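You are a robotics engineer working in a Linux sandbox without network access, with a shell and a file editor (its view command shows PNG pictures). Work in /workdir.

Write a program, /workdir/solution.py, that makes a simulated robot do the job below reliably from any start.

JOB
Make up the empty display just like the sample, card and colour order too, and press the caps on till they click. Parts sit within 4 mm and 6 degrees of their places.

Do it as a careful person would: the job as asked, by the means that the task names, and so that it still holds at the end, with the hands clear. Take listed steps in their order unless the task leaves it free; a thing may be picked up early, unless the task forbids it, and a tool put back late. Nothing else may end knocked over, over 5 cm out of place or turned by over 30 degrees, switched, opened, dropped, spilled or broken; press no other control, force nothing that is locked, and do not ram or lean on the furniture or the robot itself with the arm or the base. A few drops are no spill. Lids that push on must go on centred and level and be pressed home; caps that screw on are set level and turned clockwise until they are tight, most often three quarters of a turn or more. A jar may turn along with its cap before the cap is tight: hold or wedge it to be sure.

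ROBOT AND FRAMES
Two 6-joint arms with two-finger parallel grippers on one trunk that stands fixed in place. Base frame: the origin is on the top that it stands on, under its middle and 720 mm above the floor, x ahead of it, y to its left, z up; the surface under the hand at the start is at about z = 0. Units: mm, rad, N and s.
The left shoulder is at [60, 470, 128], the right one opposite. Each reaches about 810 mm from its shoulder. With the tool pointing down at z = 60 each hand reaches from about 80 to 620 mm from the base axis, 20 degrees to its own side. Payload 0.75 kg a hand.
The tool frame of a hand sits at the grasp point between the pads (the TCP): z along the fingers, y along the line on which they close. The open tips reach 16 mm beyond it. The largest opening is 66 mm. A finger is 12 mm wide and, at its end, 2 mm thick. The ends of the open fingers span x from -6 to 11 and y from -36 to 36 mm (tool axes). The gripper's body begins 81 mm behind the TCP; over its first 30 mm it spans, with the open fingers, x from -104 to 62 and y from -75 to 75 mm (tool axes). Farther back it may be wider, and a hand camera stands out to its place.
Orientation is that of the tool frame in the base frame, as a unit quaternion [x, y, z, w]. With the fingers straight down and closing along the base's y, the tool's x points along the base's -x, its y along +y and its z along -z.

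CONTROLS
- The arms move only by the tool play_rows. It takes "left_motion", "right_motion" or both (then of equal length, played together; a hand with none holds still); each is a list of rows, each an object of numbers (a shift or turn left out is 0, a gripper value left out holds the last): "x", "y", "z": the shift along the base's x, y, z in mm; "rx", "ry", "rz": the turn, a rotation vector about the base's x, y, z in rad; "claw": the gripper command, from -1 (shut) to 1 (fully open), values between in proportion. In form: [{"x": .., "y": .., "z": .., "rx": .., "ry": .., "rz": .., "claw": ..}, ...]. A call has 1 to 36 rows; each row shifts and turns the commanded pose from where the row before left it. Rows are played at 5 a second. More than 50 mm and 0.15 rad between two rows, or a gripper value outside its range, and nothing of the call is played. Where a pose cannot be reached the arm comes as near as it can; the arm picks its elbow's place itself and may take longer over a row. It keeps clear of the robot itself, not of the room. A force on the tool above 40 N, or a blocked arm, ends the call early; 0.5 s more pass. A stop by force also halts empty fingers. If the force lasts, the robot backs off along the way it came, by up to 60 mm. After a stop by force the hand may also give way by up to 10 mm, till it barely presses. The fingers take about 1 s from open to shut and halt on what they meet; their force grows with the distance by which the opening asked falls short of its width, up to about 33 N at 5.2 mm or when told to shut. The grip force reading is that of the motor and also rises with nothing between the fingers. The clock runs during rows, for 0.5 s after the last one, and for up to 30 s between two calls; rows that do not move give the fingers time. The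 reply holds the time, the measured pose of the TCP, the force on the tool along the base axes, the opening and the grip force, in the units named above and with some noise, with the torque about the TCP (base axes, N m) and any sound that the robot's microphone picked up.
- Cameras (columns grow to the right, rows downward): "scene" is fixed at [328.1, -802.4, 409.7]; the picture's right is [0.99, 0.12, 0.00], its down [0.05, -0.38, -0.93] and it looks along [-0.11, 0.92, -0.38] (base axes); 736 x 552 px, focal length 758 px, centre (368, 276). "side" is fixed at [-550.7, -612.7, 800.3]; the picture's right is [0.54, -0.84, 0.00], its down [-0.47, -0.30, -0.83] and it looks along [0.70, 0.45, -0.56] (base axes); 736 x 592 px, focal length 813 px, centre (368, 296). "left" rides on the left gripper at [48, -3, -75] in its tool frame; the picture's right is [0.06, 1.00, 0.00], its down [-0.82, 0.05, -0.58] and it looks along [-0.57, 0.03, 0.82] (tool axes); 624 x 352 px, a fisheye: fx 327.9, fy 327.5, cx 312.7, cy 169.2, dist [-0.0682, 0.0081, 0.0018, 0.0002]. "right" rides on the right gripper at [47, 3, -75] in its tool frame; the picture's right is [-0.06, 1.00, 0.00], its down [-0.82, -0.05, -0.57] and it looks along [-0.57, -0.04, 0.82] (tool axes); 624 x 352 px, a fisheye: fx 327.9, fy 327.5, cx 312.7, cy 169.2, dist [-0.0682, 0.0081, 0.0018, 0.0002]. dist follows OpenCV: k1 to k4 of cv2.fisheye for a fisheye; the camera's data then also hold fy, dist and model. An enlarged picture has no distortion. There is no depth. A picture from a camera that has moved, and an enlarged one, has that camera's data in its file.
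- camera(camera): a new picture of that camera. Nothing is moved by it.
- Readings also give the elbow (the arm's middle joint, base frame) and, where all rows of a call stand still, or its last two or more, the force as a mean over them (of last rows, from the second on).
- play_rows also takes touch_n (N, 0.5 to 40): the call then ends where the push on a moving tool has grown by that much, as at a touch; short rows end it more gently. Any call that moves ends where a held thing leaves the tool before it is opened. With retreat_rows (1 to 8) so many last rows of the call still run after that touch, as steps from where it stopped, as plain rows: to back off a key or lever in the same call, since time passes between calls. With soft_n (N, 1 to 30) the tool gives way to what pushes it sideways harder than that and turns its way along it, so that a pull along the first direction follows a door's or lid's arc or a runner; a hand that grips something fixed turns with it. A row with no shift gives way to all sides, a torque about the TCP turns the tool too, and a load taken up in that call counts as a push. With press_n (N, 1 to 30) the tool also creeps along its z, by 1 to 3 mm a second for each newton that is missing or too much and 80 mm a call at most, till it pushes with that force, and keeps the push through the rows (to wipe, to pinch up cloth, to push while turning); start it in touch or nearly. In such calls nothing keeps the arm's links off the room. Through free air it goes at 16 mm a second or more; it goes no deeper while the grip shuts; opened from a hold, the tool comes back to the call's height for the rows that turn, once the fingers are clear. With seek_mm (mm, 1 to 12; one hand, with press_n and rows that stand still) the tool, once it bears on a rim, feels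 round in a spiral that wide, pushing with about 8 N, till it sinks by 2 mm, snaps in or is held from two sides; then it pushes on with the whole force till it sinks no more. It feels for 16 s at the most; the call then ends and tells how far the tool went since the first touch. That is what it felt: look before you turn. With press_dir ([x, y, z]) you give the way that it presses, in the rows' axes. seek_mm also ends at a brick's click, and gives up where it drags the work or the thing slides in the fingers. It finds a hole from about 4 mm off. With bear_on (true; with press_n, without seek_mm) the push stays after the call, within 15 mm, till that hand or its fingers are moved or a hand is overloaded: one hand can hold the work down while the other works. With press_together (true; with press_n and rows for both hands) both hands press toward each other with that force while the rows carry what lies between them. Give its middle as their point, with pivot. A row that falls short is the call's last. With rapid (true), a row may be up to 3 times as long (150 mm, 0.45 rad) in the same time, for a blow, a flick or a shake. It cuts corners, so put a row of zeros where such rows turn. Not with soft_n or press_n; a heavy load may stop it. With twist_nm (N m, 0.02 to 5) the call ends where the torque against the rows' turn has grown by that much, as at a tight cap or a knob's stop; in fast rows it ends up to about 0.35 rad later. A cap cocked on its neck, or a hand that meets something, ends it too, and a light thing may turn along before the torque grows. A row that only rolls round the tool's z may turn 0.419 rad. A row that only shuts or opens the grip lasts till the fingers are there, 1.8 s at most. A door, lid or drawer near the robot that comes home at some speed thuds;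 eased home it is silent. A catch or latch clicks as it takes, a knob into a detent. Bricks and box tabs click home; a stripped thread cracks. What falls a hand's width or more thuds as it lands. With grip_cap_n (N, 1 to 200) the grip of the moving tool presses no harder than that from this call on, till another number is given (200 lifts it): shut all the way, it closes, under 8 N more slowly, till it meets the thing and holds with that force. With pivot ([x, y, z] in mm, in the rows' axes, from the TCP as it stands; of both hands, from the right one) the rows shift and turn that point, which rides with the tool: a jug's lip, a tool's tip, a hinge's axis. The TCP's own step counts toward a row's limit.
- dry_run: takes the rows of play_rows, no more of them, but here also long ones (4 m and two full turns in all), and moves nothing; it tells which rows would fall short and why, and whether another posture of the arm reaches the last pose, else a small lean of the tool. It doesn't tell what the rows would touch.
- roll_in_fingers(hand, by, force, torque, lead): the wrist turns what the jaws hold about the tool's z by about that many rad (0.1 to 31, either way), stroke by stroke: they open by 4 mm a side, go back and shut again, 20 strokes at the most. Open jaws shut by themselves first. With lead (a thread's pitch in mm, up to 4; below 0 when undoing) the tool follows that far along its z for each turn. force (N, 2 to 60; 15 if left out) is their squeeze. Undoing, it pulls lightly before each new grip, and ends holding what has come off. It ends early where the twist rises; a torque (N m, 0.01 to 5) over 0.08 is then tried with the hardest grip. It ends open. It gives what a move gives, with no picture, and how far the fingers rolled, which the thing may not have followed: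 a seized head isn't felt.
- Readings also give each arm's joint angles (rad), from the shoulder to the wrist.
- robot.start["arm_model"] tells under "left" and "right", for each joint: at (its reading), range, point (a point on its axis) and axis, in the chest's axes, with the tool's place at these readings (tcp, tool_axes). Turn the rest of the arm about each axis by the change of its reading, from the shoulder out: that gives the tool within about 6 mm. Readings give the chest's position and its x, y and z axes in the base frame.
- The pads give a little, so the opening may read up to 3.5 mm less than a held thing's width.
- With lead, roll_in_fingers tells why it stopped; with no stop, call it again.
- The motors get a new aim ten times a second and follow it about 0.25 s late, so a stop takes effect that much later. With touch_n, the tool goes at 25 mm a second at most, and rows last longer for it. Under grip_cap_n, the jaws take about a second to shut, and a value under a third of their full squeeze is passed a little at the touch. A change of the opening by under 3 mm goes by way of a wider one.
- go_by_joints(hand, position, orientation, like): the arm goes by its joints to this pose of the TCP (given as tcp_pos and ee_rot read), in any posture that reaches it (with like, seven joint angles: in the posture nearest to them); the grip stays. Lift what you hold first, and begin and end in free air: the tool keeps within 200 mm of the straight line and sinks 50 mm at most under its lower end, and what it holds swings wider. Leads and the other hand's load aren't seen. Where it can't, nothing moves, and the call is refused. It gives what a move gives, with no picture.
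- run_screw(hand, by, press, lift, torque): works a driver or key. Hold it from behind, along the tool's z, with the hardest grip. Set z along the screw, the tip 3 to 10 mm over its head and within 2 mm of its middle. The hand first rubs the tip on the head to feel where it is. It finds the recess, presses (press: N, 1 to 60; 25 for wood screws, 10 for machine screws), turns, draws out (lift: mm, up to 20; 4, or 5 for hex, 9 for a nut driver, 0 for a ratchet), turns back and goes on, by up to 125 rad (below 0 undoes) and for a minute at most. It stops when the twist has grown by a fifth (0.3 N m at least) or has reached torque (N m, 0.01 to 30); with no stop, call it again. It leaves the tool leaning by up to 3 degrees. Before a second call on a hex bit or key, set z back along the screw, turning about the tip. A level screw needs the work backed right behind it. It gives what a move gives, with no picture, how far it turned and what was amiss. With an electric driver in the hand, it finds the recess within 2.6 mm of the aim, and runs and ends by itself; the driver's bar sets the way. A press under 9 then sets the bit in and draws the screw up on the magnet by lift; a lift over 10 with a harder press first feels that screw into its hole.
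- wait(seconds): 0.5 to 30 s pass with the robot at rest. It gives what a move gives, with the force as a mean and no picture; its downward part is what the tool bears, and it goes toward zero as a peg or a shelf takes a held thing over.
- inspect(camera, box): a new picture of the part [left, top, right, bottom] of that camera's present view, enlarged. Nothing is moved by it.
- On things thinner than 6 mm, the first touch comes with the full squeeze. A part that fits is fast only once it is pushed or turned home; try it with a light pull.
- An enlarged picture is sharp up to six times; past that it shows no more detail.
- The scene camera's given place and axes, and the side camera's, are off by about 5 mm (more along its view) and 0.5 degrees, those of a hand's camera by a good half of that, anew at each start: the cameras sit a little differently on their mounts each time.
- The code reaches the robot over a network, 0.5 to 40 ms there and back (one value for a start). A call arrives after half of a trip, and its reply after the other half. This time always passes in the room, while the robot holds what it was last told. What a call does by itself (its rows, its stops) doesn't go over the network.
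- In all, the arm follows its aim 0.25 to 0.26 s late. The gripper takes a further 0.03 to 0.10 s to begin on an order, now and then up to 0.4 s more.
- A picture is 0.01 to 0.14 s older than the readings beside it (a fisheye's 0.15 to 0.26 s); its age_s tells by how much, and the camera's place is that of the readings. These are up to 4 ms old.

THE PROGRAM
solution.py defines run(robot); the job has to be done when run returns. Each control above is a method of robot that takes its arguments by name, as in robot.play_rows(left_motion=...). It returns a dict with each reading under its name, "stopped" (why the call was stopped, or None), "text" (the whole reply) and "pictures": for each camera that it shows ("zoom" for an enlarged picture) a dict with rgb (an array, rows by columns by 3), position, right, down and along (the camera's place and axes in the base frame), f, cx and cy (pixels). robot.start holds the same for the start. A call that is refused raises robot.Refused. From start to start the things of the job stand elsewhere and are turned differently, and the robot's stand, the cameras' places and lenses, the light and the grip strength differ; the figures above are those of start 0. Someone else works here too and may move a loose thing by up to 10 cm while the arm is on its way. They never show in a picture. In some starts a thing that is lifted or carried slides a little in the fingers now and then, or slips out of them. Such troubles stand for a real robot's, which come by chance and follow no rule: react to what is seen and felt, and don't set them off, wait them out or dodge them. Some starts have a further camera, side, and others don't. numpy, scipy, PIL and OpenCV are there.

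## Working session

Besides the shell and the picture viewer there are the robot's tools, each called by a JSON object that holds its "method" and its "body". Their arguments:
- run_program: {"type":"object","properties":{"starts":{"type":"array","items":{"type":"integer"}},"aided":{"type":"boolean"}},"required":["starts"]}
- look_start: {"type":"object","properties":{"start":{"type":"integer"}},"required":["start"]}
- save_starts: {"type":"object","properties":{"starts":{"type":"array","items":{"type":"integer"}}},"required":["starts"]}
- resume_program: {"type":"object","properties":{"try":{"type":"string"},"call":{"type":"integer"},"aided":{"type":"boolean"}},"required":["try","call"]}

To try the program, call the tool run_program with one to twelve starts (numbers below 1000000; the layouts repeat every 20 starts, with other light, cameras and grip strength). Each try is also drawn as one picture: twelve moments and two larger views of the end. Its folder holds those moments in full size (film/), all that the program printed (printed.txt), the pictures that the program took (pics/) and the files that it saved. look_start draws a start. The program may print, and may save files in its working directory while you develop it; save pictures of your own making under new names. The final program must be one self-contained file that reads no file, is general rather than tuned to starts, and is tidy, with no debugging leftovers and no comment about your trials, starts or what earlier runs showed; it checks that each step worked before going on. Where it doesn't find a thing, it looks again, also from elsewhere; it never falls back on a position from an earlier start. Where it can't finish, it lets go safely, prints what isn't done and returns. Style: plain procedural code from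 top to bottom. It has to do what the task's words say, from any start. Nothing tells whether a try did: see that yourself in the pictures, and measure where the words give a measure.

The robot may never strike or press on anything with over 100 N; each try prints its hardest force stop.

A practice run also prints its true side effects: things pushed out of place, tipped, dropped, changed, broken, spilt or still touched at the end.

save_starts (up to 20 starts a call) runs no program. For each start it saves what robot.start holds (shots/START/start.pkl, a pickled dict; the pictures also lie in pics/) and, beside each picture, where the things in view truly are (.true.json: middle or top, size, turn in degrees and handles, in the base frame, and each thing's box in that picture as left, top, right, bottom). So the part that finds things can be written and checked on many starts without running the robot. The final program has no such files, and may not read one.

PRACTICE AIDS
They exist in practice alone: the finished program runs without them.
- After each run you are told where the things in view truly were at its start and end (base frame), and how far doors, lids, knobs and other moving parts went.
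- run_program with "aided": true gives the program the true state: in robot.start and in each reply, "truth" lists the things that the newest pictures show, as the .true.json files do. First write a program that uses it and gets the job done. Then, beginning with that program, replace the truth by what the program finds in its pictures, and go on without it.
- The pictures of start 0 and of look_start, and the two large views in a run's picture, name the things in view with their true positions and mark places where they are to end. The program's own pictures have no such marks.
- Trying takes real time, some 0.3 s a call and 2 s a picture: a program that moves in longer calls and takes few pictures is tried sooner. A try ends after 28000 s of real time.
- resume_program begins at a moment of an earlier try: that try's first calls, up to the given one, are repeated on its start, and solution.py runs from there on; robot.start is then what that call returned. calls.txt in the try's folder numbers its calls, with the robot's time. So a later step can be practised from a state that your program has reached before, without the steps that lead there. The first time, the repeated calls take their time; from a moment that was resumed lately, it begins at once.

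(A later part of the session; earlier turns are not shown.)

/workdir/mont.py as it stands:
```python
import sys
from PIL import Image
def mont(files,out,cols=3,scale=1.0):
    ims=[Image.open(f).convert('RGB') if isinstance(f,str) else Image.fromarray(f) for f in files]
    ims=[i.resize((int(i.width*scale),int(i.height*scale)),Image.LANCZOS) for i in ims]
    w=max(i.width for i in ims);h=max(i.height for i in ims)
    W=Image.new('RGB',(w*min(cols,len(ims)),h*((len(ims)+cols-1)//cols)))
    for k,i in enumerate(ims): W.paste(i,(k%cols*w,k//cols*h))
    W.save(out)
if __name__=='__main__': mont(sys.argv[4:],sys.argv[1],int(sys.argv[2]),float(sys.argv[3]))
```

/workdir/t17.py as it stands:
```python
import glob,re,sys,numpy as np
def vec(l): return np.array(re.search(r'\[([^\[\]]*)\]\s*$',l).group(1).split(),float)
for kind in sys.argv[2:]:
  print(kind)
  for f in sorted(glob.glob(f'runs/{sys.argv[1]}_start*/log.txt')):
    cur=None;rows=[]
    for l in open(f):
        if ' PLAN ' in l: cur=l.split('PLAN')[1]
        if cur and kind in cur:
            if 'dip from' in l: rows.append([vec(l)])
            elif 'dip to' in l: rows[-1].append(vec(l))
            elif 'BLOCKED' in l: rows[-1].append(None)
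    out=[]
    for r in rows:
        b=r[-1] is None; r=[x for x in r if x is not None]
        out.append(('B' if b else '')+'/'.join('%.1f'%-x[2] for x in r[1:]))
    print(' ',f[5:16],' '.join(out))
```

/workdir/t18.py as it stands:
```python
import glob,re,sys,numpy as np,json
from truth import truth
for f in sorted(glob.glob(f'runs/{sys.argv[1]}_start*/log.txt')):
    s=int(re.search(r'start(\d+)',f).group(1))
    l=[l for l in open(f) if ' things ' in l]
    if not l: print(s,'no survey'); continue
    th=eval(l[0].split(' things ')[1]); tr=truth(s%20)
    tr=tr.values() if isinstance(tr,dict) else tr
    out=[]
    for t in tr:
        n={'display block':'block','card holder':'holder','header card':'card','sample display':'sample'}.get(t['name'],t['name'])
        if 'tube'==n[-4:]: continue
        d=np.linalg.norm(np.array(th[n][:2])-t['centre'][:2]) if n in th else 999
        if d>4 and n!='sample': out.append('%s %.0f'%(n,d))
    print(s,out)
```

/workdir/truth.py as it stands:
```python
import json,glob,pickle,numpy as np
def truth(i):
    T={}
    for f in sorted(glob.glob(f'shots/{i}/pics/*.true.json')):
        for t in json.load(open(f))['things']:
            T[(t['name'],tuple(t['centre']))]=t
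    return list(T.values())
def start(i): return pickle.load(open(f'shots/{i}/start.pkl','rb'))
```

{"method": "run_program", "body": {"starts": [9,10,11,12,13,14,15,16,17,18,19,22]}}

```text
start 9: the program ran to its end; ended at 1000 s after 617 calls; force stops 0; side effects: none; picture: runs/018_start9/film.png
truly, at the start (base frame, mm): display block middle [274.0, -25.0, 17.0], turned 4.0 degrees; header card middle [384.0, 210.0, 79.0], turned -80.0 degrees; clear tube middle [187.0, 244.0, 52.0], turned -70.0 degrees; brown cone middle [471.0, -135.0, 48.0], turned -78.0 degrees; clear tube middle [205.0, 197.0, 52.0], turned -70.0 degrees; pink cone middle [422.0, -145.0, 48.0], turned -78.0 degrees; clear tube middle [234.0, 262.0, 52.0], turned -70.0 degrees; white cone middle [482.0, -184.0, 48.0], turned -78.0 degrees; clear tube middle [252.0, 215.0, 52.0], turned -70.0 degrees; green cone middle [433.0, -194.0, 48.0], turned -78.0 degrees; brown cap middle [327.0, -359.0, 8.0], turned -129.0 degrees; pink cap middle [428.0, 69.0, 8.0], turned 84.0 degrees; white cap middle [67.0, -81.0, 8.0], turned -35.0 degrees; green cap middle [292.0, -167.0, 8.0], turned 23.0 degrees; card holder middle [382.0, 209.0, 12.0], turned -80.0 degrees; tube rack middle [219.0, 229.0, 15.0], turned -70.0 degrees
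truly, at the end (base frame, mm): display block middle [274.0, -26.0, 17.0], turned 4.0 degrees; header card middle [272.0, 1.0, 81.0], turned 4.0 degrees; clear tube middle [207.0, -47.0, 55.0], turned 164.0 degrees; brown cone middle [207.0, -46.0, 54.0], turned -45.0 degrees; clear tube middle [253.0, -44.0, 55.0], turned -177.0 degrees; pink cone middle [253.0, -43.0, 54.0], turned -177.0 degrees; clear tube middle [298.0, -41.0, 55.0], turned 149.0 degrees; white cone middle [299.0, -40.0, 54.0], turned -54.0 degrees; clear tube middle [344.0, -37.0, 55.0], turned 85.0 degrees; green cone middle [345.0, -36.0, 54.0], turned 179.0 degrees; brown cap middle [207.0, -47.0, 97.0], turned -141.0 degrees; pink cap middle [253.0, -44.0, 97.0], turned 81.0 degrees; white cap middle [298.0, -41.0, 97.0], turned -135.0 degrees; green cap middle [344.0, -37.0, 97.0], turned -83.0 degrees; tube rack middle [218.0, 234.0, 15.0], turned -70.0 degrees; card holder middle [382.0, 209.0, 12.0], turned -80.0 degrees
Looking again: the tube 4 does not go in.
The display is made up.

start 10: the program ran to its end; ended at 849 s after 522 calls; force stops 0; side effects: none; picture: runs/018_start10/film.png
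truly, at the start (base frame, mm): display block middle [320.0, 115.0, 17.0], turned -44.0 degrees; header card middle [504.0, 256.0, 79.0], turned -77.0 degrees; clear tube middle [337.0, 356.0, 52.0], turned -106.0 degrees; brown cone middle [408.0, -175.0, 48.0], turned -103.0 degrees; clear tube middle [323.0, 308.0, 52.0], turned -106.0 degrees; pink cone middle [360.0, -163.0, 48.0], turned -103.0 degrees; clear tube middle [385.0, 342.0, 52.0], turned -106.0 degrees; white cone middle [397.0, -223.0, 48.0], turned -103.0 degrees; clear tube middle [371.0, 294.0, 52.0], turned -106.0 degrees; green cone middle [348.0, -212.0, 48.0], turned -103.0 degrees; brown cap middle [157.0, -133.0, 8.0], turned -99.0 degrees; pink cap middle [290.0, -219.0, 8.0], turned -174.0 degrees; white cap middle [333.0, -74.0, 8.0], turned -171.0 degrees; green cap middle [468.0, 101.0, 8.0], turned -85.0 degrees; cone rack middle [378.0, -193.0, 14.0], turned -103.0 degrees; tube rack middle [354.0, 325.0, 15.0], turned -106.0 degrees
truly, at the end (base frame, mm): display block middle [320.0, 115.0, 17.0], turned -44.0 degrees; header card middle [338.0, 134.0, 81.0], turned -44.0 degrees; clear tube middle [325.0, 87.0, 55.0], turned -142.0 degrees; brown cone middle [258.0, 152.0, 54.0], turned -167.0 degrees; clear tube middle [259.0, 151.0, 55.0], turned -138.0 degrees; pink cone middle [294.0, 118.0, 54.0], turned -4.0 degrees; clear tube middle [358.0, 56.0, 55.0], turned -171.0 degrees; white cone middle [325.0, 87.0, 54.0], turned -162.0 degrees; clear tube middle [292.0, 119.0, 55.0], turned -104.0 degrees; green cone middle [357.0, 56.0, 54.0], turned 148.0 degrees; brown cap middle [259.0, 151.0, 97.0], turned 141.0 degrees; pink cap middle [292.0, 119.0, 97.0], turned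 95.0 degrees; white cap middle [325.0, 87.0, 97.0], turned 1.0 degrees; green cap middle [358.0, 56.0, 97.0], turned 124.0 degrees; tube rack middle [351.0, 326.0, 15.0], turned -106.0 degrees
Looking again: the cone rack is not where it was.
The display is made up.

start 11: the program ran to its end; ended at 841 s after 502 calls; force stops 0; side effects: none; picture: runs/018_start11/film.png
truly, at the start (base frame, mm): display block middle [397.0, -12.0, 17.0], turned 175.0 degrees; header card middle [462.0, 238.0, 79.0], turned -119.0 degrees; clear tube middle [258.0, 213.0, 52.0], turned -81.0 degrees; brown cone middle [336.0, -147.0, 48.0], turned -92.0 degrees; clear tube middle [266.0, 164.0, 52.0], turned -81.0 degrees; pink cone middle [286.0, -145.0, 48.0], turned -92.0 degrees; clear tube middle [308.0, 221.0, 52.0], turned -81.0 degrees; white cone middle [334.0, -197.0, 48.0], turned -92.0 degrees; clear tube middle [316.0, 172.0, 52.0], turned -81.0 degrees; green cone middle [284.0, -195.0, 48.0], turned -92.0 degrees; brown cap middle [283.0, 81.0, 8.0], turned 10.0 degrees; pink cap middle [219.0, -329.0, 8.0], turned 150.0 degrees; white cap middle [411.0, 132.0, 8.0], turned 35.0 degrees; green cap middle [149.0, -143.0, 8.0], turned -69.0 degrees; tube rack middle [287.0, 193.0, 15.0], turned -81.0 degrees; cone rack middle [310.0, -171.0, 14.0], turned -92.0 degrees
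truly, at the end (base frame, mm): display block middle [397.0, -12.0, 17.0], turned 175.0 degrees; header card middle [395.0, -38.0, 81.0], turned 175.0 degrees; clear tube middle [468.0, -3.0, 55.0], turned 150.0 degrees; brown cone middle [467.0, -2.0, 54.0], turned 131.0 degrees; clear tube middle [422.0, 2.0, 55.0], turned 157.0 degrees; pink cone middle [420.0, 2.0, 54.0], turned 173.0 degrees; clear tube middle [375.0, 6.0, 55.0], turned 118.0 degrees; white cone middle [375.0, 7.0, 54.0], turned 137.0 degrees; clear tube middle [330.0, 10.0, 55.0], turned 123.0 degrees; green cone middle [328.0, 11.0, 54.0], turned 143.0 degrees; brown cap middle [468.0, -3.0, 97.0], turned 49.0 degrees; pink cap middle [422.0, 2.0, 97.0], turned 14.0 degrees; white cap middle [375.0, 6.0, 97.0], turned 3.0 degrees; green cap middle [330.0, 10.0, 97.0], turned 75.0 degrees; tube rack middle [284.0, 195.0, 15.0], turned -81.0 degrees; card holder middle [457.0, 241.0, 12.0], turned -119.0 degrees
The display is made up.

start 12: the program ran to its end; ended at 915 s after 550 calls; force stops 0; side effects: none; picture: runs/018_start12/film.png
truly, at the start (base frame, mm): display block middle [239.0, -225.0, 17.0], turned -5.0 degrees; header card middle [438.0, 126.0, 79.0], turned -100.0 degrees; clear tube middle [298.0, 179.0, 52.0], turned -127.0 degrees; brown cone middle [453.0, -205.0, 48.0], turned -88.0 degrees; clear tube middle [268.0, 139.0, 52.0], turned -127.0 degrees; pink cone middle [403.0, -206.0, 48.0], turned -88.0 degrees; clear tube middle [338.0, 149.0, 52.0], turned -127.0 degrees; white cone middle [455.0, -255.0, 48.0], turned -88.0 degrees; clear tube middle [308.0, 109.0, 52.0], turned -127.0 degrees; green cone middle [405.0,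 -256.0, 48.0], turned -88.0 degrees; brown cap middle [331.0, -86.0, 8.0], turned 105.0 degrees; pink cap middle [357.0, -354.0, 8.0], turned -22.0 degrees; white cap middle [401.0, -118.0, 8.0], turned -90.0 degrees; green cap middle [579.0, -203.0, 8.0], turned 85.0 degrees; cone rack middle [429.0, -230.0, 14.0], turned -88.0 degrees; tube rack middle [303.0, 144.0, 15.0], turned -127.0 degrees
truly, at the end (base frame, mm): display block middle [239.0, -225.0, 17.0], turned -6.0 degrees; header card middle [243.0, -197.0, 81.0], turned -6.0 degrees; clear tube middle [260.0, -244.0, 55.0], turned -27.0 degrees; brown cone middle [168.0, -234.0, 54.0], turned -49.0 degrees; clear tube middle [168.0, -234.0, 55.0], turned 91.0 degrees; pink cone middle [215.0, -238.0, 54.0], turned -78.0 degrees; clear tube middle [306.0, -248.0, 55.0], turned -59.0 degrees; white cone middle [261.0, -244.0, 54.0], turned -53.0 degrees; clear tube middle [215.0, -239.0, 55.0], turned 93.0 degrees; green cone middle [307.0, -247.0, 54.0], turned -74.0 degrees; brown cap middle [168.0, -234.0, 97.0], turned 178.0 degrees; pink cap middle [215.0, -239.0, 97.0], turned 21.0 degrees; white cap middle [260.0, -244.0, 97.0], turned 33.0 degrees; green cap middle [306.0, -248.0, 97.0], turned -97.0 degrees; cone rack middle [425.0, -232.0, 14.0], turned -88.0 degrees
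Looking again: the tube 1 sticks on its way in.
The display is made up.

start 13: the program ran to its end; ended at 884 s after 521 calls; force stops 0; side effects: none; picture: runs/018_start13/film.png
truly, at the start (base frame, mm): display block middle [214.0, 11.0, 17.0], turned -17.0 degrees; header card middle [464.0, 225.0, 79.0], turned -85.0 degrees; clear tube middle [298.0, 194.0, 52.0], turned -102.0 degrees; brown cone middle [454.0, -146.0, 48.0], turned -77.0 degrees; clear tube middle [288.0, 145.0, 52.0], turned -102.0 degrees; pink cone middle [405.0, -158.0, 48.0], turned -77.0 degrees; clear tube middle [347.0, 184.0, 52.0], turned -102.0 degrees; white cone middle [465.0, -195.0, 48.0], turned -77.0 degrees; clear tube middle [336.0, 135.0, 52.0], turned -102.0 degrees; green cone middle [417.0, -206.0, 48.0], turned -77.0 degrees; brown cap middle [315.0, -188.0, 8.0], turned 64.0 degrees; pink cap middle [108.0, -285.0, 8.0], turned 89.0 degrees; white cap middle [440.0, 52.0, 8.0], turned 43.0 degrees; green cap middle [390.0, -300.0, 8.0], turned -5.0 degrees; cone rack middle [435.0, -176.0, 14.0], turned -77.0 degrees; tube rack middle [317.0, 164.0, 15.0], turned -102.0 degrees
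truly, at the end (base frame, mm): display block middle [214.0, 11.0, 17.0], turned -17.0 degrees; header card middle [223.0, 37.0, 81.0], turned -18.0 degrees; clear tube middle [232.0, -11.0, 55.0], turned 90.0 degrees; brown cone middle [143.0, 16.0, 54.0], turned -26.0 degrees; clear tube middle [144.0, 17.0, 55.0], turned -142.0 degrees; pink cone middle [187.0, 4.0, 54.0], turned 96.0 degrees; clear tube middle [275.0, -25.0, 55.0], turned 98.0 degrees; white cone middle [232.0, -11.0, 54.0], turned -178.0 degrees; clear tube middle [187.0, 2.0, 55.0], turned 99.0 degrees; green cone middle [275.0, -25.0, 54.0], turned 109.0 degrees; brown cap middle [144.0, 17.0, 97.0], turned -114.0 degrees; pink cap middle [187.0, 2.0, 97.0], turned -65.0 degrees; white cap middle [232.0, -11.0, 97.0], turned 19.0 degrees; green cap middle [275.0, -25.0, 97.0], turned -14.0 degrees
The display is made up.

start 14: the program ran to its end; ended at 883 s after 541 calls; force stops 0; side effects: none; picture: runs/018_start14/film.png
truly, at the start (base frame, mm): display block middle [178.0, 68.0, 17.0], turned -82.0 degrees; header card middle [488.0, 288.0, 79.0], turned -71.0 degrees; clear tube middle [336.0, 207.0, 52.0], turned -84.0 degrees; brown cone middle [428.0, -148.0, 48.0], turned -91.0 degrees; clear tube middle [341.0, 158.0, 52.0], turned -84.0 degrees; pink cone middle [378.0, -147.0, 48.0], turned -91.0 degrees; clear tube middle [386.0, 212.0, 52.0], turned -84.0 degrees; white cone middle [427.0, -198.0, 48.0], turned -91.0 degrees; clear tube middle [391.0, 162.0, 52.0], turned -84.0 degrees; green cone middle [377.0, -197.0, 48.0], turned -91.0 degrees; brown cap middle [490.0, -67.0, 8.0], turned -116.0 degrees; pink cap middle [270.0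, -247.0, 8.0], turned 142.0 degrees; white cap middle [462.0, 157.0, 8.0], turned 50.0 degrees; green cap middle [82.0, -53.0, 8.0], turned 112.0 degrees; cone rack middle [403.0, -173.0, 14.0], turned -91.0 degrees; tube rack middle [363.0, 185.0, 15.0], turned -84.0 degrees
truly, at the end (base frame, mm): display block middle [178.0, 68.0, 17.0], turned -82.0 degrees; header card middle [207.0, 72.0, 81.0], turned -82.0 degrees; clear tube middle [153.0, 134.0, 55.0], turned -83.0 degrees; brown cone middle [155.0, 135.0, 54.0], turned -153.0 degrees; clear tube middle [159.0, 89.0, 55.0], turned -84.0 degrees; pink cone middle [158.0, 89.0, 54.0], turned 179.0 degrees; clear tube middle [165.0, 43.0, 55.0], turned -111.0 degrees; white cone middle [166.0, 42.0, 54.0], turned 151.0 degrees; clear tube middle [171.0, -2.0, 55.0], turned -147.0 degrees; green cone middle [173.0, -2.0, 54.0], turned 142.0 degrees; brown cap middle [153.0, 134.0, 97.0], turned -78.0 degrees; pink cap middle [159.0, 89.0, 97.0], turned 27.0 degrees; white cap middle [165.0, 43.0, 97.0], turned 150.0 degrees; green cap middle [171.0, -2.0, 97.0], turned 85.0 degrees; card holder middle [486.0, 288.0, 12.0], turned -71.0 degrees
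Looking again: the white cone does not sit in its place.
The display is made up.

start 15: the program ran to its end; ended at 789 s after 483 calls; force stops 0; side effects: none; picture: runs/018_start15/film.png
truly, at the start (base frame, mm): display block middle [299.0, 52.0, 17.0], turned -100.0 degrees; header card middle [451.0, 233.0, 79.0], turned -110.0 degrees; clear tube middle [204.0, 305.0, 52.0], turned -70.0 degrees; brown cone middle [357.0, -179.0, 48.0], turned -123.0 degrees; clear tube middle [220.0, 258.0, 52.0], turned -70.0 degrees; pink cone middle [315.0, -152.0, 48.0], turned -123.0 degrees; clear tube middle [251.0, 322.0, 52.0], turned -70.0 degrees; white cone middle [330.0, -221.0, 48.0], turned -123.0 degrees; clear tube middle [268.0, 274.0, 52.0], turned -70.0 degrees; green cone middle [288.0, -194.0, 48.0], turned -123.0 degrees; brown cap middle [110.0, 61.0, 8.0], turned 124.0 degrees; pink cap middle [409.0, 55.0, 8.0], turned 35.0 degrees; white cap middle [494.0, -187.0, 8.0], turned 123.0 degrees; green cap middle [194.0, -101.0, 8.0], turned -173.0 degrees; cone rack middle [323.0, -187.0, 14.0], turned -123.0 degrees; card holder middle [449.0, 234.0, 12.0], turned -110.0 degrees
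truly, at the end (base frame, mm): display block middle [299.0, 52.0, 17.0], turned -100.0 degrees; header card middle [325.0, 46.0, 81.0], turned -100.0 degrees; clear tube middle [295.0, 123.0, 55.0], turned -69.0 degrees; brown cone middle [293.0, 122.0, 54.0], turned 166.0 degrees; clear tube middle [288.0, 77.0, 55.0], turned -78.0 degrees; pink cone middle [287.0, 77.0, 54.0], turned 110.0 degrees; clear tube middle [280.0, 32.0, 55.0], turned -124.0 degrees; white cone middle [279.0, 33.0, 54.0], turned 62.0 degrees; clear tube middle [272.0, -13.0, 55.0], turned 63.0 degrees; green cone middle [269.0, -12.0, 54.0], turned 28.0 degrees; brown cap middle [295.0, 123.0, 97.0], turned -8.0 degrees; pink cap middle [288.0, 77.0, 97.0], turned -146.0 degrees; white cap middle [280.0, 32.0, 97.0], turned 152.0 degrees; green cap middle [272.0, -13.0, 97.0], turned -43.0 degrees; tube rack middle [231.0, 294.0, 15.0], turned -70.0 degrees; cone rack middle [321.0, -188.0, 14.0], turned -124.0 degrees
The display is made up.

start 16: the program ran to its end; ended at 818 s after 488 calls; force stops 0; side effects: none; picture: runs/018_start16/film.png
truly, at the start (base frame, mm): display block middle [187.0, -13.0, 17.0], turned 141.0 degrees; header card middle [424.0, 199.0, 79.0], turned -114.0 degrees; clear tube middle [254.0, 215.0, 52.0], turned -104.0 degrees; brown cone middle [495.0, -244.0, 48.0], turned -125.0 degrees; clear tube middle [241.0, 167.0, 52.0], turned -104.0 degrees; pink cone middle [454.0, -215.0, 48.0], turned -125.0 degrees; clear tube middle [302.0, 203.0, 52.0], turned -104.0 degrees; white cone middle [466.0, -285.0, 48.0], turned -125.0 degrees; clear tube middle [290.0, 154.0, 52.0], turned -104.0 degrees; green cone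 middle [425.0, -256.0, 48.0], turned -125.0 degrees; brown cap middle [346.0, -91.0, 8.0], turned -133.0 degrees; pink cap middle [324.0, -146.0, 8.0], turned 116.0 degrees; white cap middle [436.0, -141.0, 8.0], turned -68.0 degrees; green cap middle [319.0, -239.0, 8.0], turned 79.0 degrees; cone rack middle [460.0, -250.0, 14.0], turned -125.0 degrees; tube rack middle [272.0, 185.0, 15.0], turned -104.0 degrees
truly, at the end (base frame, mm): display block middle [187.0, -13.0, 17.0], turned 141.0 degrees; header card middle [171.0, -33.0, 81.0], turned 141.0 degrees; clear tube middle [179.0, 14.0, 55.0], turned -112.0 degrees; brown cone middle [248.0, -46.0, 54.0], turned 32.0 degrees; clear tube middle [250.0, -44.0, 55.0], turned 16.0 degrees; pink cone middle [213.0, -16.0, 54.0], turned 56.0 degrees; clear tube middle [144.0, 43.0, 55.0], turned -111.0 degrees; white cone middle [178.0, 14.0, 54.0], turned 58.0 degrees; clear tube middle [214.0, -16.0, 55.0], turned 17.0 degrees; green cone middle [142.0, 43.0, 54.0], turned 64.0 degrees; brown cap middle [250.0, -44.0, 97.0], turned -113.0 degrees; pink cap middle [214.0, -16.0, 97.0], turned 168.0 degrees; white cap middle [179.0, 14.0, 97.0], turned 16.0 degrees; green cap middle [144.0, 43.0, 97.0], turned -37.0 degrees; cone rack middle [456.0, -252.0, 14.0], turned -124.0 degrees; tube rack middle [267.0, 186.0, 15.0], turned -103.0 degrees
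The display is made up.

start 17: the program ran to its end; ended at 980 s after 650 calls; force stops 0; side effects: none; picture: runs/018_start17/film.png
truly, at the start (base frame, mm): display block middle [243.0, 19.0, 17.0], turned -3.0 degrees; header card middle [440.0, 146.0, 79.0], turned -95.0 degrees; clear tube middle [185.0, 254.0, 52.0], turned -111.0 degrees; brown cone middle [322.0, -245.0, 48.0], turned -105.0 degrees; clear tube middle [167.0, 207.0, 52.0], turned -111.0 degrees; pink cone middle [274.0, -233.0, 48.0], turned -105.0 degrees; clear tube middle [232.0, 236.0, 52.0], turned -111.0 degrees; white cone middle [310.0, -294.0, 48.0], turned -105.0 degrees; clear tube middle [214.0, 190.0, 52.0], turned -111.0 degrees; green cone middle [261.0, -281.0, 48.0], turned -105.0 degrees; brown cap middle [58.0, 93.0, 8.0], turned -105.0 degrees; pink cap middle [50.0, -87.0, 8.0], turned 102.0 degrees; white cap middle [389.0, -97.0, 8.0], turned 169.0 degrees; green cap middle [179.0, -153.0, 8.0], turned -47.0 degrees; card holder middle [438.0, 146.0, 12.0], turned -95.0 degrees; cone rack middle [292.0, -263.0, 14.0], turned -105.0 degrees
truly, at the end (base frame, mm): display block middle [243.0, 15.0, 17.0], turned -3.0 degrees; header card middle [245.0, 41.0, 81.0], turned -3.0 degrees; clear tube middle [265.0, -3.0, 55.0], turned 80.0 degrees; brown cone middle [174.0, 4.0, 54.0], turned 148.0 degrees; clear tube middle [174.0, 2.0, 55.0], turned -97.0 degrees; pink cone middle [219.0, -1.0, 54.0], turned 165.0 degrees; clear tube middle [311.0, -5.0, 55.0], turned 105.0 degrees; white cone middle [265.0, -3.0, 54.0], turned 134.0 degrees; clear tube middle [219.0, 0.0, 55.0], turned 112.0 degrees; green cone middle [312.0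, -5.0, 54.0], turned 142.0 degrees; brown cap middle [174.0, 2.0, 97.0], turned 13.0 degrees; pink cap middle [219.0, 0.0, 97.0], turned 114.0 degrees; white cap middle [265.0, -3.0, 97.0], turned 110.0 degrees; green cap middle [311.0, -5.0, 97.0], turned -147.0 degrees; cone rack middle [291.0, -266.0, 14.0], turned -106.0 degrees; tube rack middle [197.0, 228.0, 15.0], turned -112.0 degrees
The display is made up.

start 18: the program ran to its end; ended at 951 s after 559 calls; force stops 0; side effects: none; picture: runs/018_start18/film.png
truly, at the start (base frame, mm): display block middle [168.0, 14.0, 17.0], turned 145.0 degrees; header card middle [418.0, 242.0, 79.0], turned -84.0 degrees; clear tube middle [202.0, 236.0, 52.0], turned -74.0 degrees; brown cone middle [333.0, -148.0, 48.0], turned -80.0 degrees; clear tube middle [216.0, 188.0, 52.0], turned -74.0 degrees; pink cone middle [283.0, -157.0, 48.0], turned -80.0 degrees; clear tube middle [250.0, 250.0, 52.0], turned -74.0 degrees; white cone middle [341.0, -197.0, 48.0], turned -80.0 degrees; clear tube middle [264.0, 202.0, 52.0], turned -74.0 degrees; green cone middle [292.0, -206.0, 48.0], turned -80.0 degrees; brown cap middle [181.0, -207.0, 8.0], turned 87.0 degrees; pink cap middle [422.0, -48.0, 8.0], turned -98.0 degrees; white cap middle [334.0, -63.0, 8.0], turned -52.0 degrees; green cap middle [214.0, -318.0, 8.0], turned 144.0 degrees; cone rack middle [312.0, -177.0, 14.0], turned -80.0 degrees; tube rack middle [233.0, 219.0, 15.0], turned -74.0 degrees
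truly, at the end (base frame, mm): display block middle [168.0, 15.0, 17.0], turned 145.0 degrees; header card middle [151.0, -9.0, 81.0], turned 146.0 degrees; clear tube middle [233.0, -11.0, 55.0], turned 72.0 degrees; brown cone middle [234.0, -10.0, 54.0], turned -179.0 degrees; clear tube middle [195.0, 15.0, 55.0], turned -94.0 degrees; pink cone middle [195.0, 15.0, 54.0], turned 163.0 degrees; clear tube middle [157.0, 41.0, 55.0], turned -90.0 degrees; white cone middle [158.0, 42.0, 54.0], turned -170.0 degrees; clear tube middle [120.0, 66.0, 55.0], turned -93.0 degrees; green cone middle [119.0, 66.0, 54.0], turned 172.0 degrees; brown cap middle [233.0, -11.0, 97.0], turned -40.0 degrees; pink cap middle [195.0, 15.0, 97.0], turned 115.0 degrees; white cap middle [157.0, 41.0, 97.0], turned -31.0 degrees; green cap middle [120.0, 66.0, 97.0], turned -61.0 degrees; tube rack middle [231.0, 224.0, 15.0], turned -74.0 degrees; card holder middle [414.0, 242.0, 12.0], turned -84.0 degrees
Looking again: the pink cap is not where it was.
The display is made up.

start 19: the program ran to its end; ended at 900 s after 539 calls; force stops 0; side effects: none; picture: runs/018_start19/film.png
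truly, at the start (base frame, mm): display block middle [299.0, 94.0, 17.0], turned 178.0 degrees; header card middle [372.0, 297.0, 79.0], turned -83.0 degrees; clear tube middle [222.0, 336.0, 52.0], turned -72.0 degrees; brown cone middle [312.0, -123.0, 48.0], turned -67.0 degrees; clear tube middle [238.0, 289.0, 52.0], turned -72.0 degrees; pink cone middle [266.0, -142.0, 48.0], turned -67.0 degrees; clear tube middle [270.0, 352.0, 52.0], turned -72.0 degrees; white cone middle [332.0, -169.0, 48.0], turned -67.0 degrees; clear tube middle [285.0, 304.0, 52.0], turned -72.0 degrees; green cone middle [286.0, -188.0, 48.0], turned -67.0 degrees; brown cap middle [75.0, -134.0, 8.0], turned -89.0 degrees; pink cap middle [114.0, 118.0, 8.0], turned 108.0 degrees; white cap middle [328.0, -37.0, 8.0], turned -70.0 degrees; green cap middle [378.0, -33.0, 8.0], turned 18.0 degrees; cone rack middle [299.0, -156.0, 14.0], turned -67.0 degrees; card holder middle [369.0, 296.0, 12.0], turned -83.0 degrees
truly, at the end (base frame, mm): display block middle [299.0, 94.0, 17.0], turned 178.0 degrees; header card middle [299.0, 68.0, 81.0], turned 178.0 degrees; clear tube middle [369.0, 108.0, 55.0], turned 109.0 degrees; brown cone middle [369.0, 108.0, 54.0], turned -37.0 degrees; clear tube middle [323.0, 110.0, 55.0], turned -96.0 degrees; pink cone middle [324.0, 110.0, 54.0], turned -51.0 degrees; clear tube middle [277.0, 110.0, 55.0], turned 126.0 degrees; white cone middle [274.0, 111.0, 54.0], turned -162.0 degrees; clear tube middle [230.0, 112.0, 55.0], turned 138.0 degrees; green cone middle [233.0, 112.0, 54.0], turned 180.0 degrees; brown cap middle [369.0, 108.0, 97.0], turned -56.0 degrees; pink cap middle [323.0, 110.0, 97.0], turned 142.0 degrees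; white cap middle [277.0, 110.0, 97.0], turned -114.0 degrees; green cap middle [230.0, 112.0, 97.0], turned -157.0 degrees; tube rack middle [252.0, 322.0, 15.0], turned -72.0 degrees; card holder middle [369.0, 296.0, 12.0], turned -84.0 degrees
The display is made up.

start 22: the program ran to its end; ended at 757 s after 470 calls; force stops 0; side effects: none; picture: runs/018_start22/film.png
truly, at the start (base frame, mm): display block middle [222.0, -4.0, 17.0], turned -52.0 degrees; header card middle [444.0, 163.0, 79.0], turned -70.0 degrees; clear tube middle [188.0, 260.0, 52.0], turned -123.0 degrees; brown cone middle [294.0, -261.0, 48.0], turned -73.0 degrees; clear tube middle [161.0, 218.0, 52.0], turned -123.0 degrees; pink cone middle [246.0, -276.0, 48.0], turned -73.0 degrees; clear tube middle [230.0, 233.0, 52.0], turned -123.0 degrees; white cone middle [309.0, -309.0, 48.0], turned -73.0 degrees; clear tube middle [203.0, 191.0, 52.0], turned -123.0 degrees; green cone middle [261.0, -323.0, 48.0], turned -73.0 degrees; brown cap middle [373.0, -158.0, 8.0], turned -20.0 degrees; pink cap middle [296.0, -163.0, 8.0], turned -107.0 degrees; white cap middle [421.0, -148.0, 8.0], turned -91.0 degrees; green cap middle [80.0, -84.0, 8.0], turned -90.0 degrees; card holder middle [442.0, 162.0, 12.0], turned -70.0 degrees; sample display middle [525.0, -60.0, 77.0], turned -93.0 degrees
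truly, at the end (base frame, mm): display block middle [222.0, -4.0, 17.0], turned -51.0 degrees; header card middle [244.0, 13.0, 81.0], turned -51.0 degrees; clear tube middle [224.0, -32.0, 55.0], turned 75.0 degrees; brown cone middle [168.0, 40.0, 54.0], turned 91.0 degrees; clear tube middle [167.0, 40.0, 55.0], turned -128.0 degrees; pink cone middle [196.0, 4.0, 54.0], turned 91.0 degrees; clear tube middle [253.0, -68.0, 55.0], turned 64.0 degrees; white cone middle [226.0, -32.0, 54.0], turned 94.0 degrees; clear tube middle [195.0, 3.0, 55.0], turned -104.0 degrees; green cone middle [254.0, -66.0, 54.0], turned 64.0 degrees; brown cap middle [167.0, 40.0, 97.0], turned 145.0 degrees; pink cap middle [195.0, 3.0, 97.0], turned -63.0 degrees; white cap middle [224.0, -32.0, 97.0], turned -172.0 degrees; green cap middle [253.0, -68.0, 97.0], turned 3.0 degrees; cone rack middle [277.0, -293.0, 14.0], turned -73.0 degrees; tube rack middle [192.0, 230.0, 15.0], turned -124.0 degrees
The display is made up.
```

```bash
cd /workdir && cp -r src src_018 && for d in runs/018_start*; do echo == $d $(grep -c BLOCKED $d/log.txt) blocked: $(grep BLOCKED $d/log.txt | awk '{print $4 $5}' | uniq -c | tr -s ' \n' ' '); grep -E "TROUBLE|MOVED|LOST|STOPPED" $d/log.txt | cut -c1-140; done; python3 t18.py 018 | cut -c1-150; python3 t17.py 018 tube card
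```

```text
== runs/018_start10 1 blocked: 1 tube2
[190 308s] TROUBLE the cone rack is not where it was
== runs/018_start11 2 blocked: 2 card0
== runs/018_start12 0 blocked:
[75 156s] TROUBLE the tube 1 sticks on its way in
== runs/018_start13 4 blocked: 1 tube1 3 card0
== runs/018_start14 1 blocked: 1 tube3
[280 460s] TROUBLE the white cone does not sit in its place
== runs/018_start15 1 blocked: 1 greencap
== runs/018_start16 0 blocked:
== runs/018_start17 12 blocked: 1 tube1 4 tube2 2 tube3 3 card0 1 card0.80 1 card-0.80
== runs/018_start18 3 blocked: 1 tube2 1 tube4 1 card0
[352 588s] TROUBLE the pink cap is not where it was
[389 666s] MOVED pink cap (0.74 [-52.02  48.23  -0.06])
[392 675s] LOST pink cap (0.74 [368.89   3.65  -0.08])
== runs/018_start19 1 blocked: 1 tube1
== runs/018_start22 0 blocked:
== runs/018_start9 10 blocked: 1 tube2 9 tube4
[259 411s] TROUBLE the tube 4 does not go in
10 ['brown cone 4']
11 ['block 6', 'card 12', 'brown cone 4', 'white cone 4', 'brown cap 6', 'white cap 8', 'tube rack 7']
12 []
13 []
14 ['card 6', 'brown cone 7', 'pink cone 6', 'white cone 8', 'green cone 7', 'brown cap 7', 'pink cap 7', 'white cap 5', 'cone rack 7']
15 ['card 7', 'holder 5']
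16 []
17 []
18 ['card 7', 'green cap 4']
19 ['card 4', 'brown cone 4', 'pink cone 4', 'white cone 5', 'green cone 5', 'green cap 5', 'cone rack 4', 'holder 4']
22 ['card 6', 'holder 5', 'tube rack 5']
9 ['block 5', 'card 9', 'brown cone 5', 'pink cone 5', 'white cone 6', 'green cone 5', 'pink cap 6', 'green cap 5', 'holder 7', 'tube rack 6']
tube
  018_start10 11.9 B4.6/6.7 11.8 8.6 13.1
  018_start11 10.7 13.5 12.2 9.9
  018_start12 4.7/8.2 4.9/9.1 11.2 3.0/17.8 10.4
  018_start13 B3.9/4.6 9.0 11.4 14.0 10.3
  018_start14 11.1 11.7 B3.9/4.2 10.7 8.4
  018_start15 9.4 11.5 5.8/8.2 7.1/14.1
  018_start16 6.8/13.5 11.6 11.5 9.7
  018_start17 B3.9/4.0 11.3 B0.3/0.2 B1.8/3.9 B0.2/0.4 B0.4/0.3 13.1 B0.5/0.5 B2.0/4.4 1.9/17.6 5.8/10.2
  018_start18 3.5/15.1 B3.7/4.0 8.7 10.3 B3.4/3.7 10.3
  018_start19 B2.1/2.4 2.5/16.0 11.6 10.7 10.1
  018_start22 8.8 2.0/19.3 2.2/18.1 2.3/19.2
  018_start9/ 7.1/14.1 B2.1/4.9 10.6 1.6/13.3 B-2.5/-2.3 B-2.7/-2.1 B-3.0/-2.7 B-2.7/-2.6 B-2.5/-2.3 B-1.8/-1.6 B-1.6/-1.3 B-1.8/-1.5 B-1.4/-1.3 0.3/14.9
card
  018_start10 9.2
  018_start11 B1.4/2.3 B1.5/2.3 10.3
  018_start12 3.0/8.1
  018_start13 B1.5/4.5 B1.4/4.7 B1.0/3.7 6.7
  018_start14 8.6
  018_start15 7.8
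  018_start16 6.6
  018_start17 B1.4/3.2 B0.9/3.5 B1.4/4.0 B0.9/4.2 B1.4/3.2 7.7
  018_start18 B-1.1/1.6 2.5/8.3
  018_start19 6.2
  018_start22 6.0
  018_start9/ 7.4
```

```bash
cd /workdir && sed -n '/PLAN tube 4/,/BLOCKED tube 4 0 0.50/p' runs/018_start9/log.txt | cut -c1-120; echo ...; sed -n '/TROUBLE the tube 4/,/PLAN brown/p' runs/018_start9/log.txt | cut -c1-120 | tail -22; echo; sed -n '/PLAN tube 2/,/PLAN tube 3/p' runs/018_start17/log.txt | cut -c1-120 | grep -v settle
```

```text
[158 272s] PLAN tube 4 0.07 0.07 left 20.00 [ 0.18 -5.08 87.66]
[160 278s]   fit tube rack 0.94 366 [ 0.18  0.51 -0.54 -0.01  0.04  0.24]
[160 278s]   fit tube 4 0.83 183 [ 0.06 -0.26 -0.09 -0.16  0.41 -0.  ]
[162 281s] settle left 1 [-0.23  0.42 -0.62] [-0.19 -0.14 -0.02]
[163 281s]   fit tube 4 0.82 198 [-0.02  0.41  0.01 -0.37 -0.06 -0.  ]
[164 283s] settle left 1 [0.1  0.4  0.26] [ 0.18  0.12 -0.12]
[165 285s] gripped tube 4 20.00
[171 296s]   block left 0.80 214 [ 0.85 -0.47  0.26  0.03 -0.22  0.04]
[171 296s]   block right 0.99 713 [-1.02  0.26 -1.03 -0.1  -0.16  0.1 ]
[171 296s]   held tube 4 0.57 422 [ 2.15 -1.66  3.53 -0.37 -0.8   0.03]
[176 304s] settle left 1 [-0.48  0.8   0.1 ] [0.05 0.08 0.18]
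[178 304s]   block left 0.98 240 [-0.3   0.4  -0.16  0.03  0.12  0.13]
[178 304s]   block right 0.98 777 [-0.73 -0.12 -0.8  -0.15 -0.29 -0.01]
[178 304s]   held tube 4 0.61 406 [ 0.1   0.06  1.3   0.02 -0.06 -0.  ]
[179 306s] settle left 1 [ 0.44 -0.21  1.42] [-0.12 -0.23  0.05]
[179 306s] dip from [ 0.8  -1.4   5.93]
[180 308s] dip to [ 0.74 -1.46  2.48]
[181 311s] dip to [ 2.57 -2.88  2.3 ]
[181 311s] BLOCKED tube 4 0 0 0
[184 315s] settle left 1 [0.58 0.55 1.1 ] [ 0.27  0.02 -0.28]
[186 315s]   block left 1.00 250 [-0.26 -0.17  0.13 -0.01  0.09 -0.07]
[186 315s]   block right 0.98 777 [-0.47  0.   -0.98 -0.13 -0.36  0.06]
[186 315s]   held tube 4 0.57 404 [-0.36 -1.68  0.08 -1.28  0.25  0.01]
[188 318s] settle left 2 [-0.08 -0.11 -0.67] [0.09 0.22 0.16]
[188 318s] dip from [ 0.26 -0.78  3.84]
[189 320s] dip to [ 0.43 -1.31  2.67]
[190 323s] dip to [ 3.15 -3.48  2.08]
[190 323s] BLOCKED tube 4 0 0.50 0.20
...
[297 499s]   fit white cap 0.66 131 [-0.02 -0.23  0.11 -0.   -0.    0.  ]
[297 499s]   fit green cap 0.89 148 [-0.05  0.15 -0.25 -0.    0.    0.  ]
[298 506s] watch right 1.82 [210.  50.  45.] 300.00
[301 512s]   block left 0.99 156 [ 0.1  -0.39 -0.32 -0.02  0.06 -0.16]
[301 512s]   block right 0.94 653 [ 0.01 -0.46 -0.65 -0.1  -0.25  0.11]
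[301 512s]   held tube 4 0.56 314 [-0.03  4.98 -7.46  3.18 -0.16 -0.05]
[305 519s] settle left 1 [ 0.45 -0.24  0.4 ] [ 0.04 -0.01 -0.04]
[307 519s]   block left 0.96 151 [-0.06 -0.3  -0.74 -0.02  0.    0.09]
[307 519s]   block right 0.94 715 [-0.07 -0.    0.05 -0.08 -0.24  0.01]
[307 519s]   held tube 4 0.55 299 [-0.09 -0.08 -0.16  0.01  0.02 -0.  ]
[312 525s] settle left 4 [ 0.11  0.5  -0.29] [ 0.14 -0.    0.05]
[312 525s] dip from [ 0.78 -0.58  4.22]
[313 527s] dip to [-0.66 -1.86 -0.26]
[314 529s] dip to [ -2.1   -2.02 -14.95]
[314 529s] going in [ 1.63  2.42 11.05 -0.12 -0.89 -0.07]
[316 532s] going in [ 1.82  3.44  7.72  0.86 -0.14 -0.29]
[318 535s] going in [ 0.94  3.27  4.11  0.81 -0.22 -0.16]
[324 541s]   block left 0.99 196 [ 0.19  0.35  0.89  0.01 -0.05 -0.06]
[324 541s]   block right 0.94 673 [ 0.07 -0.79 -0.82 -0.09 -0.21 -0.07]
[324 541s]   fit tube 4 0.72 211 [ 0.07 -0.12 -0.62 -0.14  0.3  -0.  ]
[324 541s] SITS tube 4 [ 0.32 -0.   -0.62] 0.33
[324 541s] PLAN brown cone 0.01 0.01 right 10.00 [-1.93 -3.34 86.44]

[80 156s] PLAN tube 2 0.01 0.01 left 10.00 [-3.4  -1.81 88.44]
[83 162s]   fit tube rack 0.90 310 [ 1.52  1.43 -0.01  0.06  0.05 -1.11]
[83 162s]   fit tube 2 0.64 173 [-0.02 -0.03 -0.18  0.08 -0.04  0.  ]
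[86 165s]   fit tube 2 0.57 204 [-0.11  0.13 -0.19  0.32 -0.09 -0.  ]
[88 169s] gripped tube 2 20.30
[92 179s] watch right 1.40 [255.  38. 225.] 300.00
[95 183s]   block left 0.99 291 [ 0.87  0.36  0.4  -0.02 -0.21 -0.09]
[95 183s]   block right 1.00 575 [-0.39  0.65  0.32 -0.2   0.03  0.12]
[95 183s]   held tube 2 0.65 367 [-0.72  1.19  1.37  0.15  0.44 -0.  ]
[102 192s]   block left 0.99 333 [-0.09  0.02  0.1   0.02 -0.01 -0.02]
[102 192s]   block right 1.00 647 [ 0.24  0.36  0.24 -0.26  0.07  0.16]
[102 192s]   held tube 2 0.71 406 [-0.26 -0.13 -0.11 -0.07  0.14 -0.  ]
[104 194s] dip from [ 0.33 -1.39  3.76]
[105 197s] dip to [ 0.02 -1.21 -0.3 ]
[106 199s] dip to [ 1.67 -2.66 -0.25]
[106 199s] BLOCKED tube 2 0 0 0
[111 203s]   block left 0.98 334 [-0.2  -0.2  -0.27  0.03  0.06  0.09]
[111 203s]   block right 1.00 650 [ 0.31  0.89  0.77 -0.25 -0.01  0.06]
[111 203s]   held tube 2 0.69 393 [-1.63 -0.7   0.08 -0.52  1.24 -0.01]
[116 209s] dip from [ 0.19 -0.01  4.13]
[117 211s] dip to [-0.54  0.35 -1.81]
[118 213s] dip to [ 0.23  0.21 -3.91]
[118 213s] BLOCKED tube 2 0 0.50 0.20
[125 220s]   block left 0.99 297 [ 0.17  0.37  0.26 -0.04 -0.05 -0.16]
[125 220s]   block right 1.00 647 [ 0.4   0.24  0.47 -0.23  0.03  0.16]
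[125 220s]   held tube 2 0.72 416 [-1.34 -0.29  0.15 -0.22  0.98 -0.01]
[130 226s] dip from [ 0.34 -2.4   4.3 ]
[131 229s] dip to [-0.14 -1.83 -0.19]
[132 231s] dip to [ 1.07 -2.61 -0.36]
[132 231s] BLOCKED tube 2 0 -0.50 -0.20
[141 240s]   block left 0.98 330 [-0.04 -0.17 -0.1   0.    0.05 -0.03]
[141 240s]   block right 1.00 647 [ 0.4   0.44  0.55 -0.23  0.02  0.17]
[141 240s]   held tube 2 0.68 400 [-0.95 -0.6   0.14 -0.46  0.74 -0.01]
[146 246s] dip from [ 1.37 -4.    6.42]
[147 248s] dip to [ 0.85 -2.48 -0.38]
[148 250s] dip to [ 2.51 -3.53 -0.3 ]
[148 250s] BLOCKED tube 2 0.80 0 0.10
[153 254s]   block left 0.99 307 [-0.42 -0.11  0.17 -0.02  0.01 -0.01]
[153 254s]   block right 1.00 647 [ 0.26  0.65  0.28 -0.21  0.05  0.24]
[153 254s]   held tube 2 0.69 417 [-1.5  -0.79  0.06 -0.58  1.13 -0.01]
[158 260s] dip from [ 0.19 -1.17  4.47]
[159 263s] dip to [ -0.92   2.71 -13.1 ]
[159 263s] going in [-2.44  1.17 12.9   0.38  1.18  0.01]
[160 264s] going in [ 1.75  0.09  7.66  0.02 -0.05  0.08]
[162 267s] going in [ 0.83 -0.13  3.43  0.06  0.22 -0.02]
[168 273s]   block left 1.00 361 [ 0.79 -2.2  -0.09  0.01 -0.05  1.1 ]
[168 273s]   block right 1.00 606 [-0.46  0.41  0.3  -0.23  0.09  0.13]
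[168 273s]   fit tube 2 0.52 309 [-0.04  0.02 -0.02 -0.26 -0.24 -0.  ]
[168 273s] SITS tube 2 [-0.24  0.24 -0.02] 0.36
[168 273s] PLAN tube 3 0.01 0.01 left 10.00 [-2.37 -3.03 88.44]
```

```bash
cd /workdir && for s in 17 13; do sed -n '/PLAN card/,$p' runs/018_start$s/log.txt | cut -c1-100 | grep -v -E "settle|block |fit" | cut -d' ' -f3- | head -48; done; grep -h swung runs/018*/log.txt; ls runs/018_start9/dbg | grep -E "^017[18]"
```

```text
PLAN card 0.01 0.01 left -0.00 [ -2.5  -0.  139. ]
gripped card 1.40
watch right 1.78 [270.  25. 270.] 380.00
  held card 0.96 189 [-1.72  2.48 -0.14  0.63  0.18  0.14]
  held card 0.82 234 [-0.89  1.78 -1.52  0.76  0.18 -0.03]
dip from [-53.7   -1.16   5.69]
dip to [-54.3   -0.1   -1.35]
dip to [-49.61  -0.09  -3.2 ]
BLOCKED card 0 0 0
  held card 0.97 240 [-4.93 -1.14  0.73 -0.45  2.23  0.01]
dip from [-54.03   0.32   2.91]
dip to [-54.74   0.87  -0.94]
dip to [-49.42   0.35  -3.54]
BLOCKED card 0 0.50 0.20
  held card 0.92 237 [-5.93  0.4   0.22  0.12  2.61 -0.19]
dip from [-53.35  -2.63   5.04]
dip to [-53.59  -1.06  -1.4 ]
dip to [-48.37  -0.2   -3.99]
BLOCKED card 0 -0.50 -0.20
  held card 0.87 238 [-6.46  0.13  0.35  0.1   3.06  0.1 ]
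dip from [-53.06  -0.1    4.62]
dip to [-51.66   0.74  -0.95]
dip to [-44.8    2.4   -4.24]
BLOCKED card 0.80 0 0.10
  held card 0.84 270 [-7.69 -0.8   1.03 -0.35  3.2  -0.13]
dip from [-55.29   0.52   3.71]
dip to [-55.05   0.48  -1.42]
dip to [-50.52  -0.11  -3.16]
BLOCKED card -0.80 0 -0.10
  held card 0.97 279 [-5.35 -1.19  0.88 -0.53  2.48 -0.25]
dip from [-53.69   0.59   5.47]
dip to [-54.14   3.13  -7.66]
swing [[ 59.92   0.86   5.17] [-59.47   1.21  -6.86]]
swing [[ 59.53   0.18   4.23] [-59.86   0.64  -7.82]]
swing [[ 58.11   2.57  -5.24] [-61.74   3.08 -11.19]]
swing [[ 58.24   1.79 -11.41] [-61.76   2.08 -11.24]]
  held card 0.91 173 [-0.07 -0.57 -0.54 -0.18 -0.    0.26]
swung [[ 60.47   0.05 -11.26] [-59.53  -0.18 -11.46]]
going in [ 0.47 -0.07 14.64  0.19 -0.1   0.11]
going in [-0.8  -0.54  6.7  -0.01  0.08 -0.2 ]
going in [-0.62 -0.89  3.7  -0.16  0.07 -0.1 ]
SITS card [ 0.58 -2.11 -0.73] 1.98
real 925.96 cpu 79.73
PLAN card 0.01 0.01 left -0.00 [ -2.5  -0.  139. ]
gripped card 1.40
watch right 1.82 [255.  25. 270.] 380.00
  held card 0.99 191 [ 0.18  0.38  0.07  0.23 -0.26  0.12]
  held card 0.96 241 [-0.55  1.51 -0.7   0.64  0.3   0.06]
dip from [-53.48  -0.45   2.93]
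dip to [-51.71   0.29  -1.54]
dip to [-45.13   0.85  -4.5 ]
BLOCKED card 0 0 0
  held card 0.87 233 [-8.98  0.35  0.46  0.1   3.89 -0.23]
dip from [-55.05  -0.09   3.14]
dip to [-54.66   0.24  -1.42]
dip to [-48.18   0.83  -4.69]
BLOCKED card 0 0.50 0.20
  held card 0.87 230 [-7.74 -0.76  0.94 -0.27  3.42  0.14]
dip from [-54.79   1.     4.02]
dip to [-55.15   2.08  -1.03]
dip to [-49.99   4.11  -3.7 ]
BLOCKED card 0 -0.50 -0.20
  held card 0.89 262 [-7.25  0.3   0.47  0.13  3.45  0.12]
dip from [-52.77  -0.68   3.03]
dip to [-53.81   1.16  -6.68]
swing [[ 59.98   1.49   5.46] [-59.37   1.76  -7.  ]]
swing [[ 59.98   0.6    4.69] [-59.35   0.94  -7.95]]
swing [[ 59.79   2.26  -3.73] [-60.03   2.34 -10.22]]
swing [[ 59.42   1.93 -10.28] [-60.58   1.65 -10.81]]
  held card 0.92 165 [ 0.88 -1.95  0.57 -0.79 -0.42  0.16]
swung [[ 59.39   0.83  -9.64] [-60.6    0.21 -10.87]]
going in [-0.6   0.52 15.74 -0.46 -0.59  0.3 ]
going in [ 0.48  0.4   8.2   0.13 -0.25  0.03]
going in [ 0.72 -0.2   3.64 -0.02 -0.32 -0.01]
SITS card [ 0.39  0.31 -0.78] 0.04
real 821.28 cpu 77.47
[509 827s] swung [[ 59.19   0.55 -15.69] [-60.8    0.74 -16.27]]
[484 811s] swung [[ 60.85  -0.83 -12.2 ] [-59.15  -0.46 -11.63]]
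[532 888s] swung [[ 59.41  -0.69  -7.18] [-60.58  -0.35  -8.27]]
[504 854s] swung [[ 59.39   0.83  -9.64] [-60.6    0.21 -10.87]]
[521 850s] swung [[ 60.26   0.18  -5.59] [-59.74  -0.02  -4.73]]
[469 766s] swung [[ 58.81  -0.4  -11.34] [-61.19  -0.05 -11.53]]
[469 783s] swung [[ 61.07  -0.83  -8.55] [-58.93  -1.4   -8.31]]
[633 950s] swung [[ 60.47   0.05 -11.26] [-59.53  -0.18 -11.46]]
[539 916s] swung [[ 60.88  -1.11  -6.83] [-59.12  -0.79  -6.58]]
[522 870s] swung [[ 60.65  -1.06 -10.67] [-59.35  -1.76  -9.99]]
[456 734s] swung [[ 59.36  -0.51  -8.07] [-60.64  -0.4   -8.4 ]]
[598 969s] swung [[ 59.38   0.3   -7.82] [-60.62   0.02  -8.32]]
0171_055_block.jpg
0171_056_block.jpg
0171_057_tube4.jpg
0171_058_tube4.jpg
0178_059_block.jpg
0178_060_block.jpg
0178_061_tube4.jpg
0178_062_tube4.jpg
```

```bash
cd /workdir && ls runs/018_start17/dbg | grep card | sed -n 3,8p; F=$(ls runs/018_start17/dbg/*.jpg | awk '/card/{n++} n>=2' | sed -n '6,9p'); echo $F; python3 mont.py v/m.jpg 3 0.8 $F runs/018_start9/dbg/0178_061_tube4.jpg runs/018_start9/dbg/0178_062_tube4.jpg
```

```text
0552_220_card.jpg
0552_221_card.jpg
0562_224_card.jpg
0562_225_card.jpg
0572_228_card.jpg
0572_229_card.jpg
runs/018_start17/dbg/0562_222_block.jpg runs/018_start17/dbg/0562_223_block.jpg runs/018_start17/dbg/0562_224_card.jpg runs/018_start17/dbg/0562_225_card.jpg
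```

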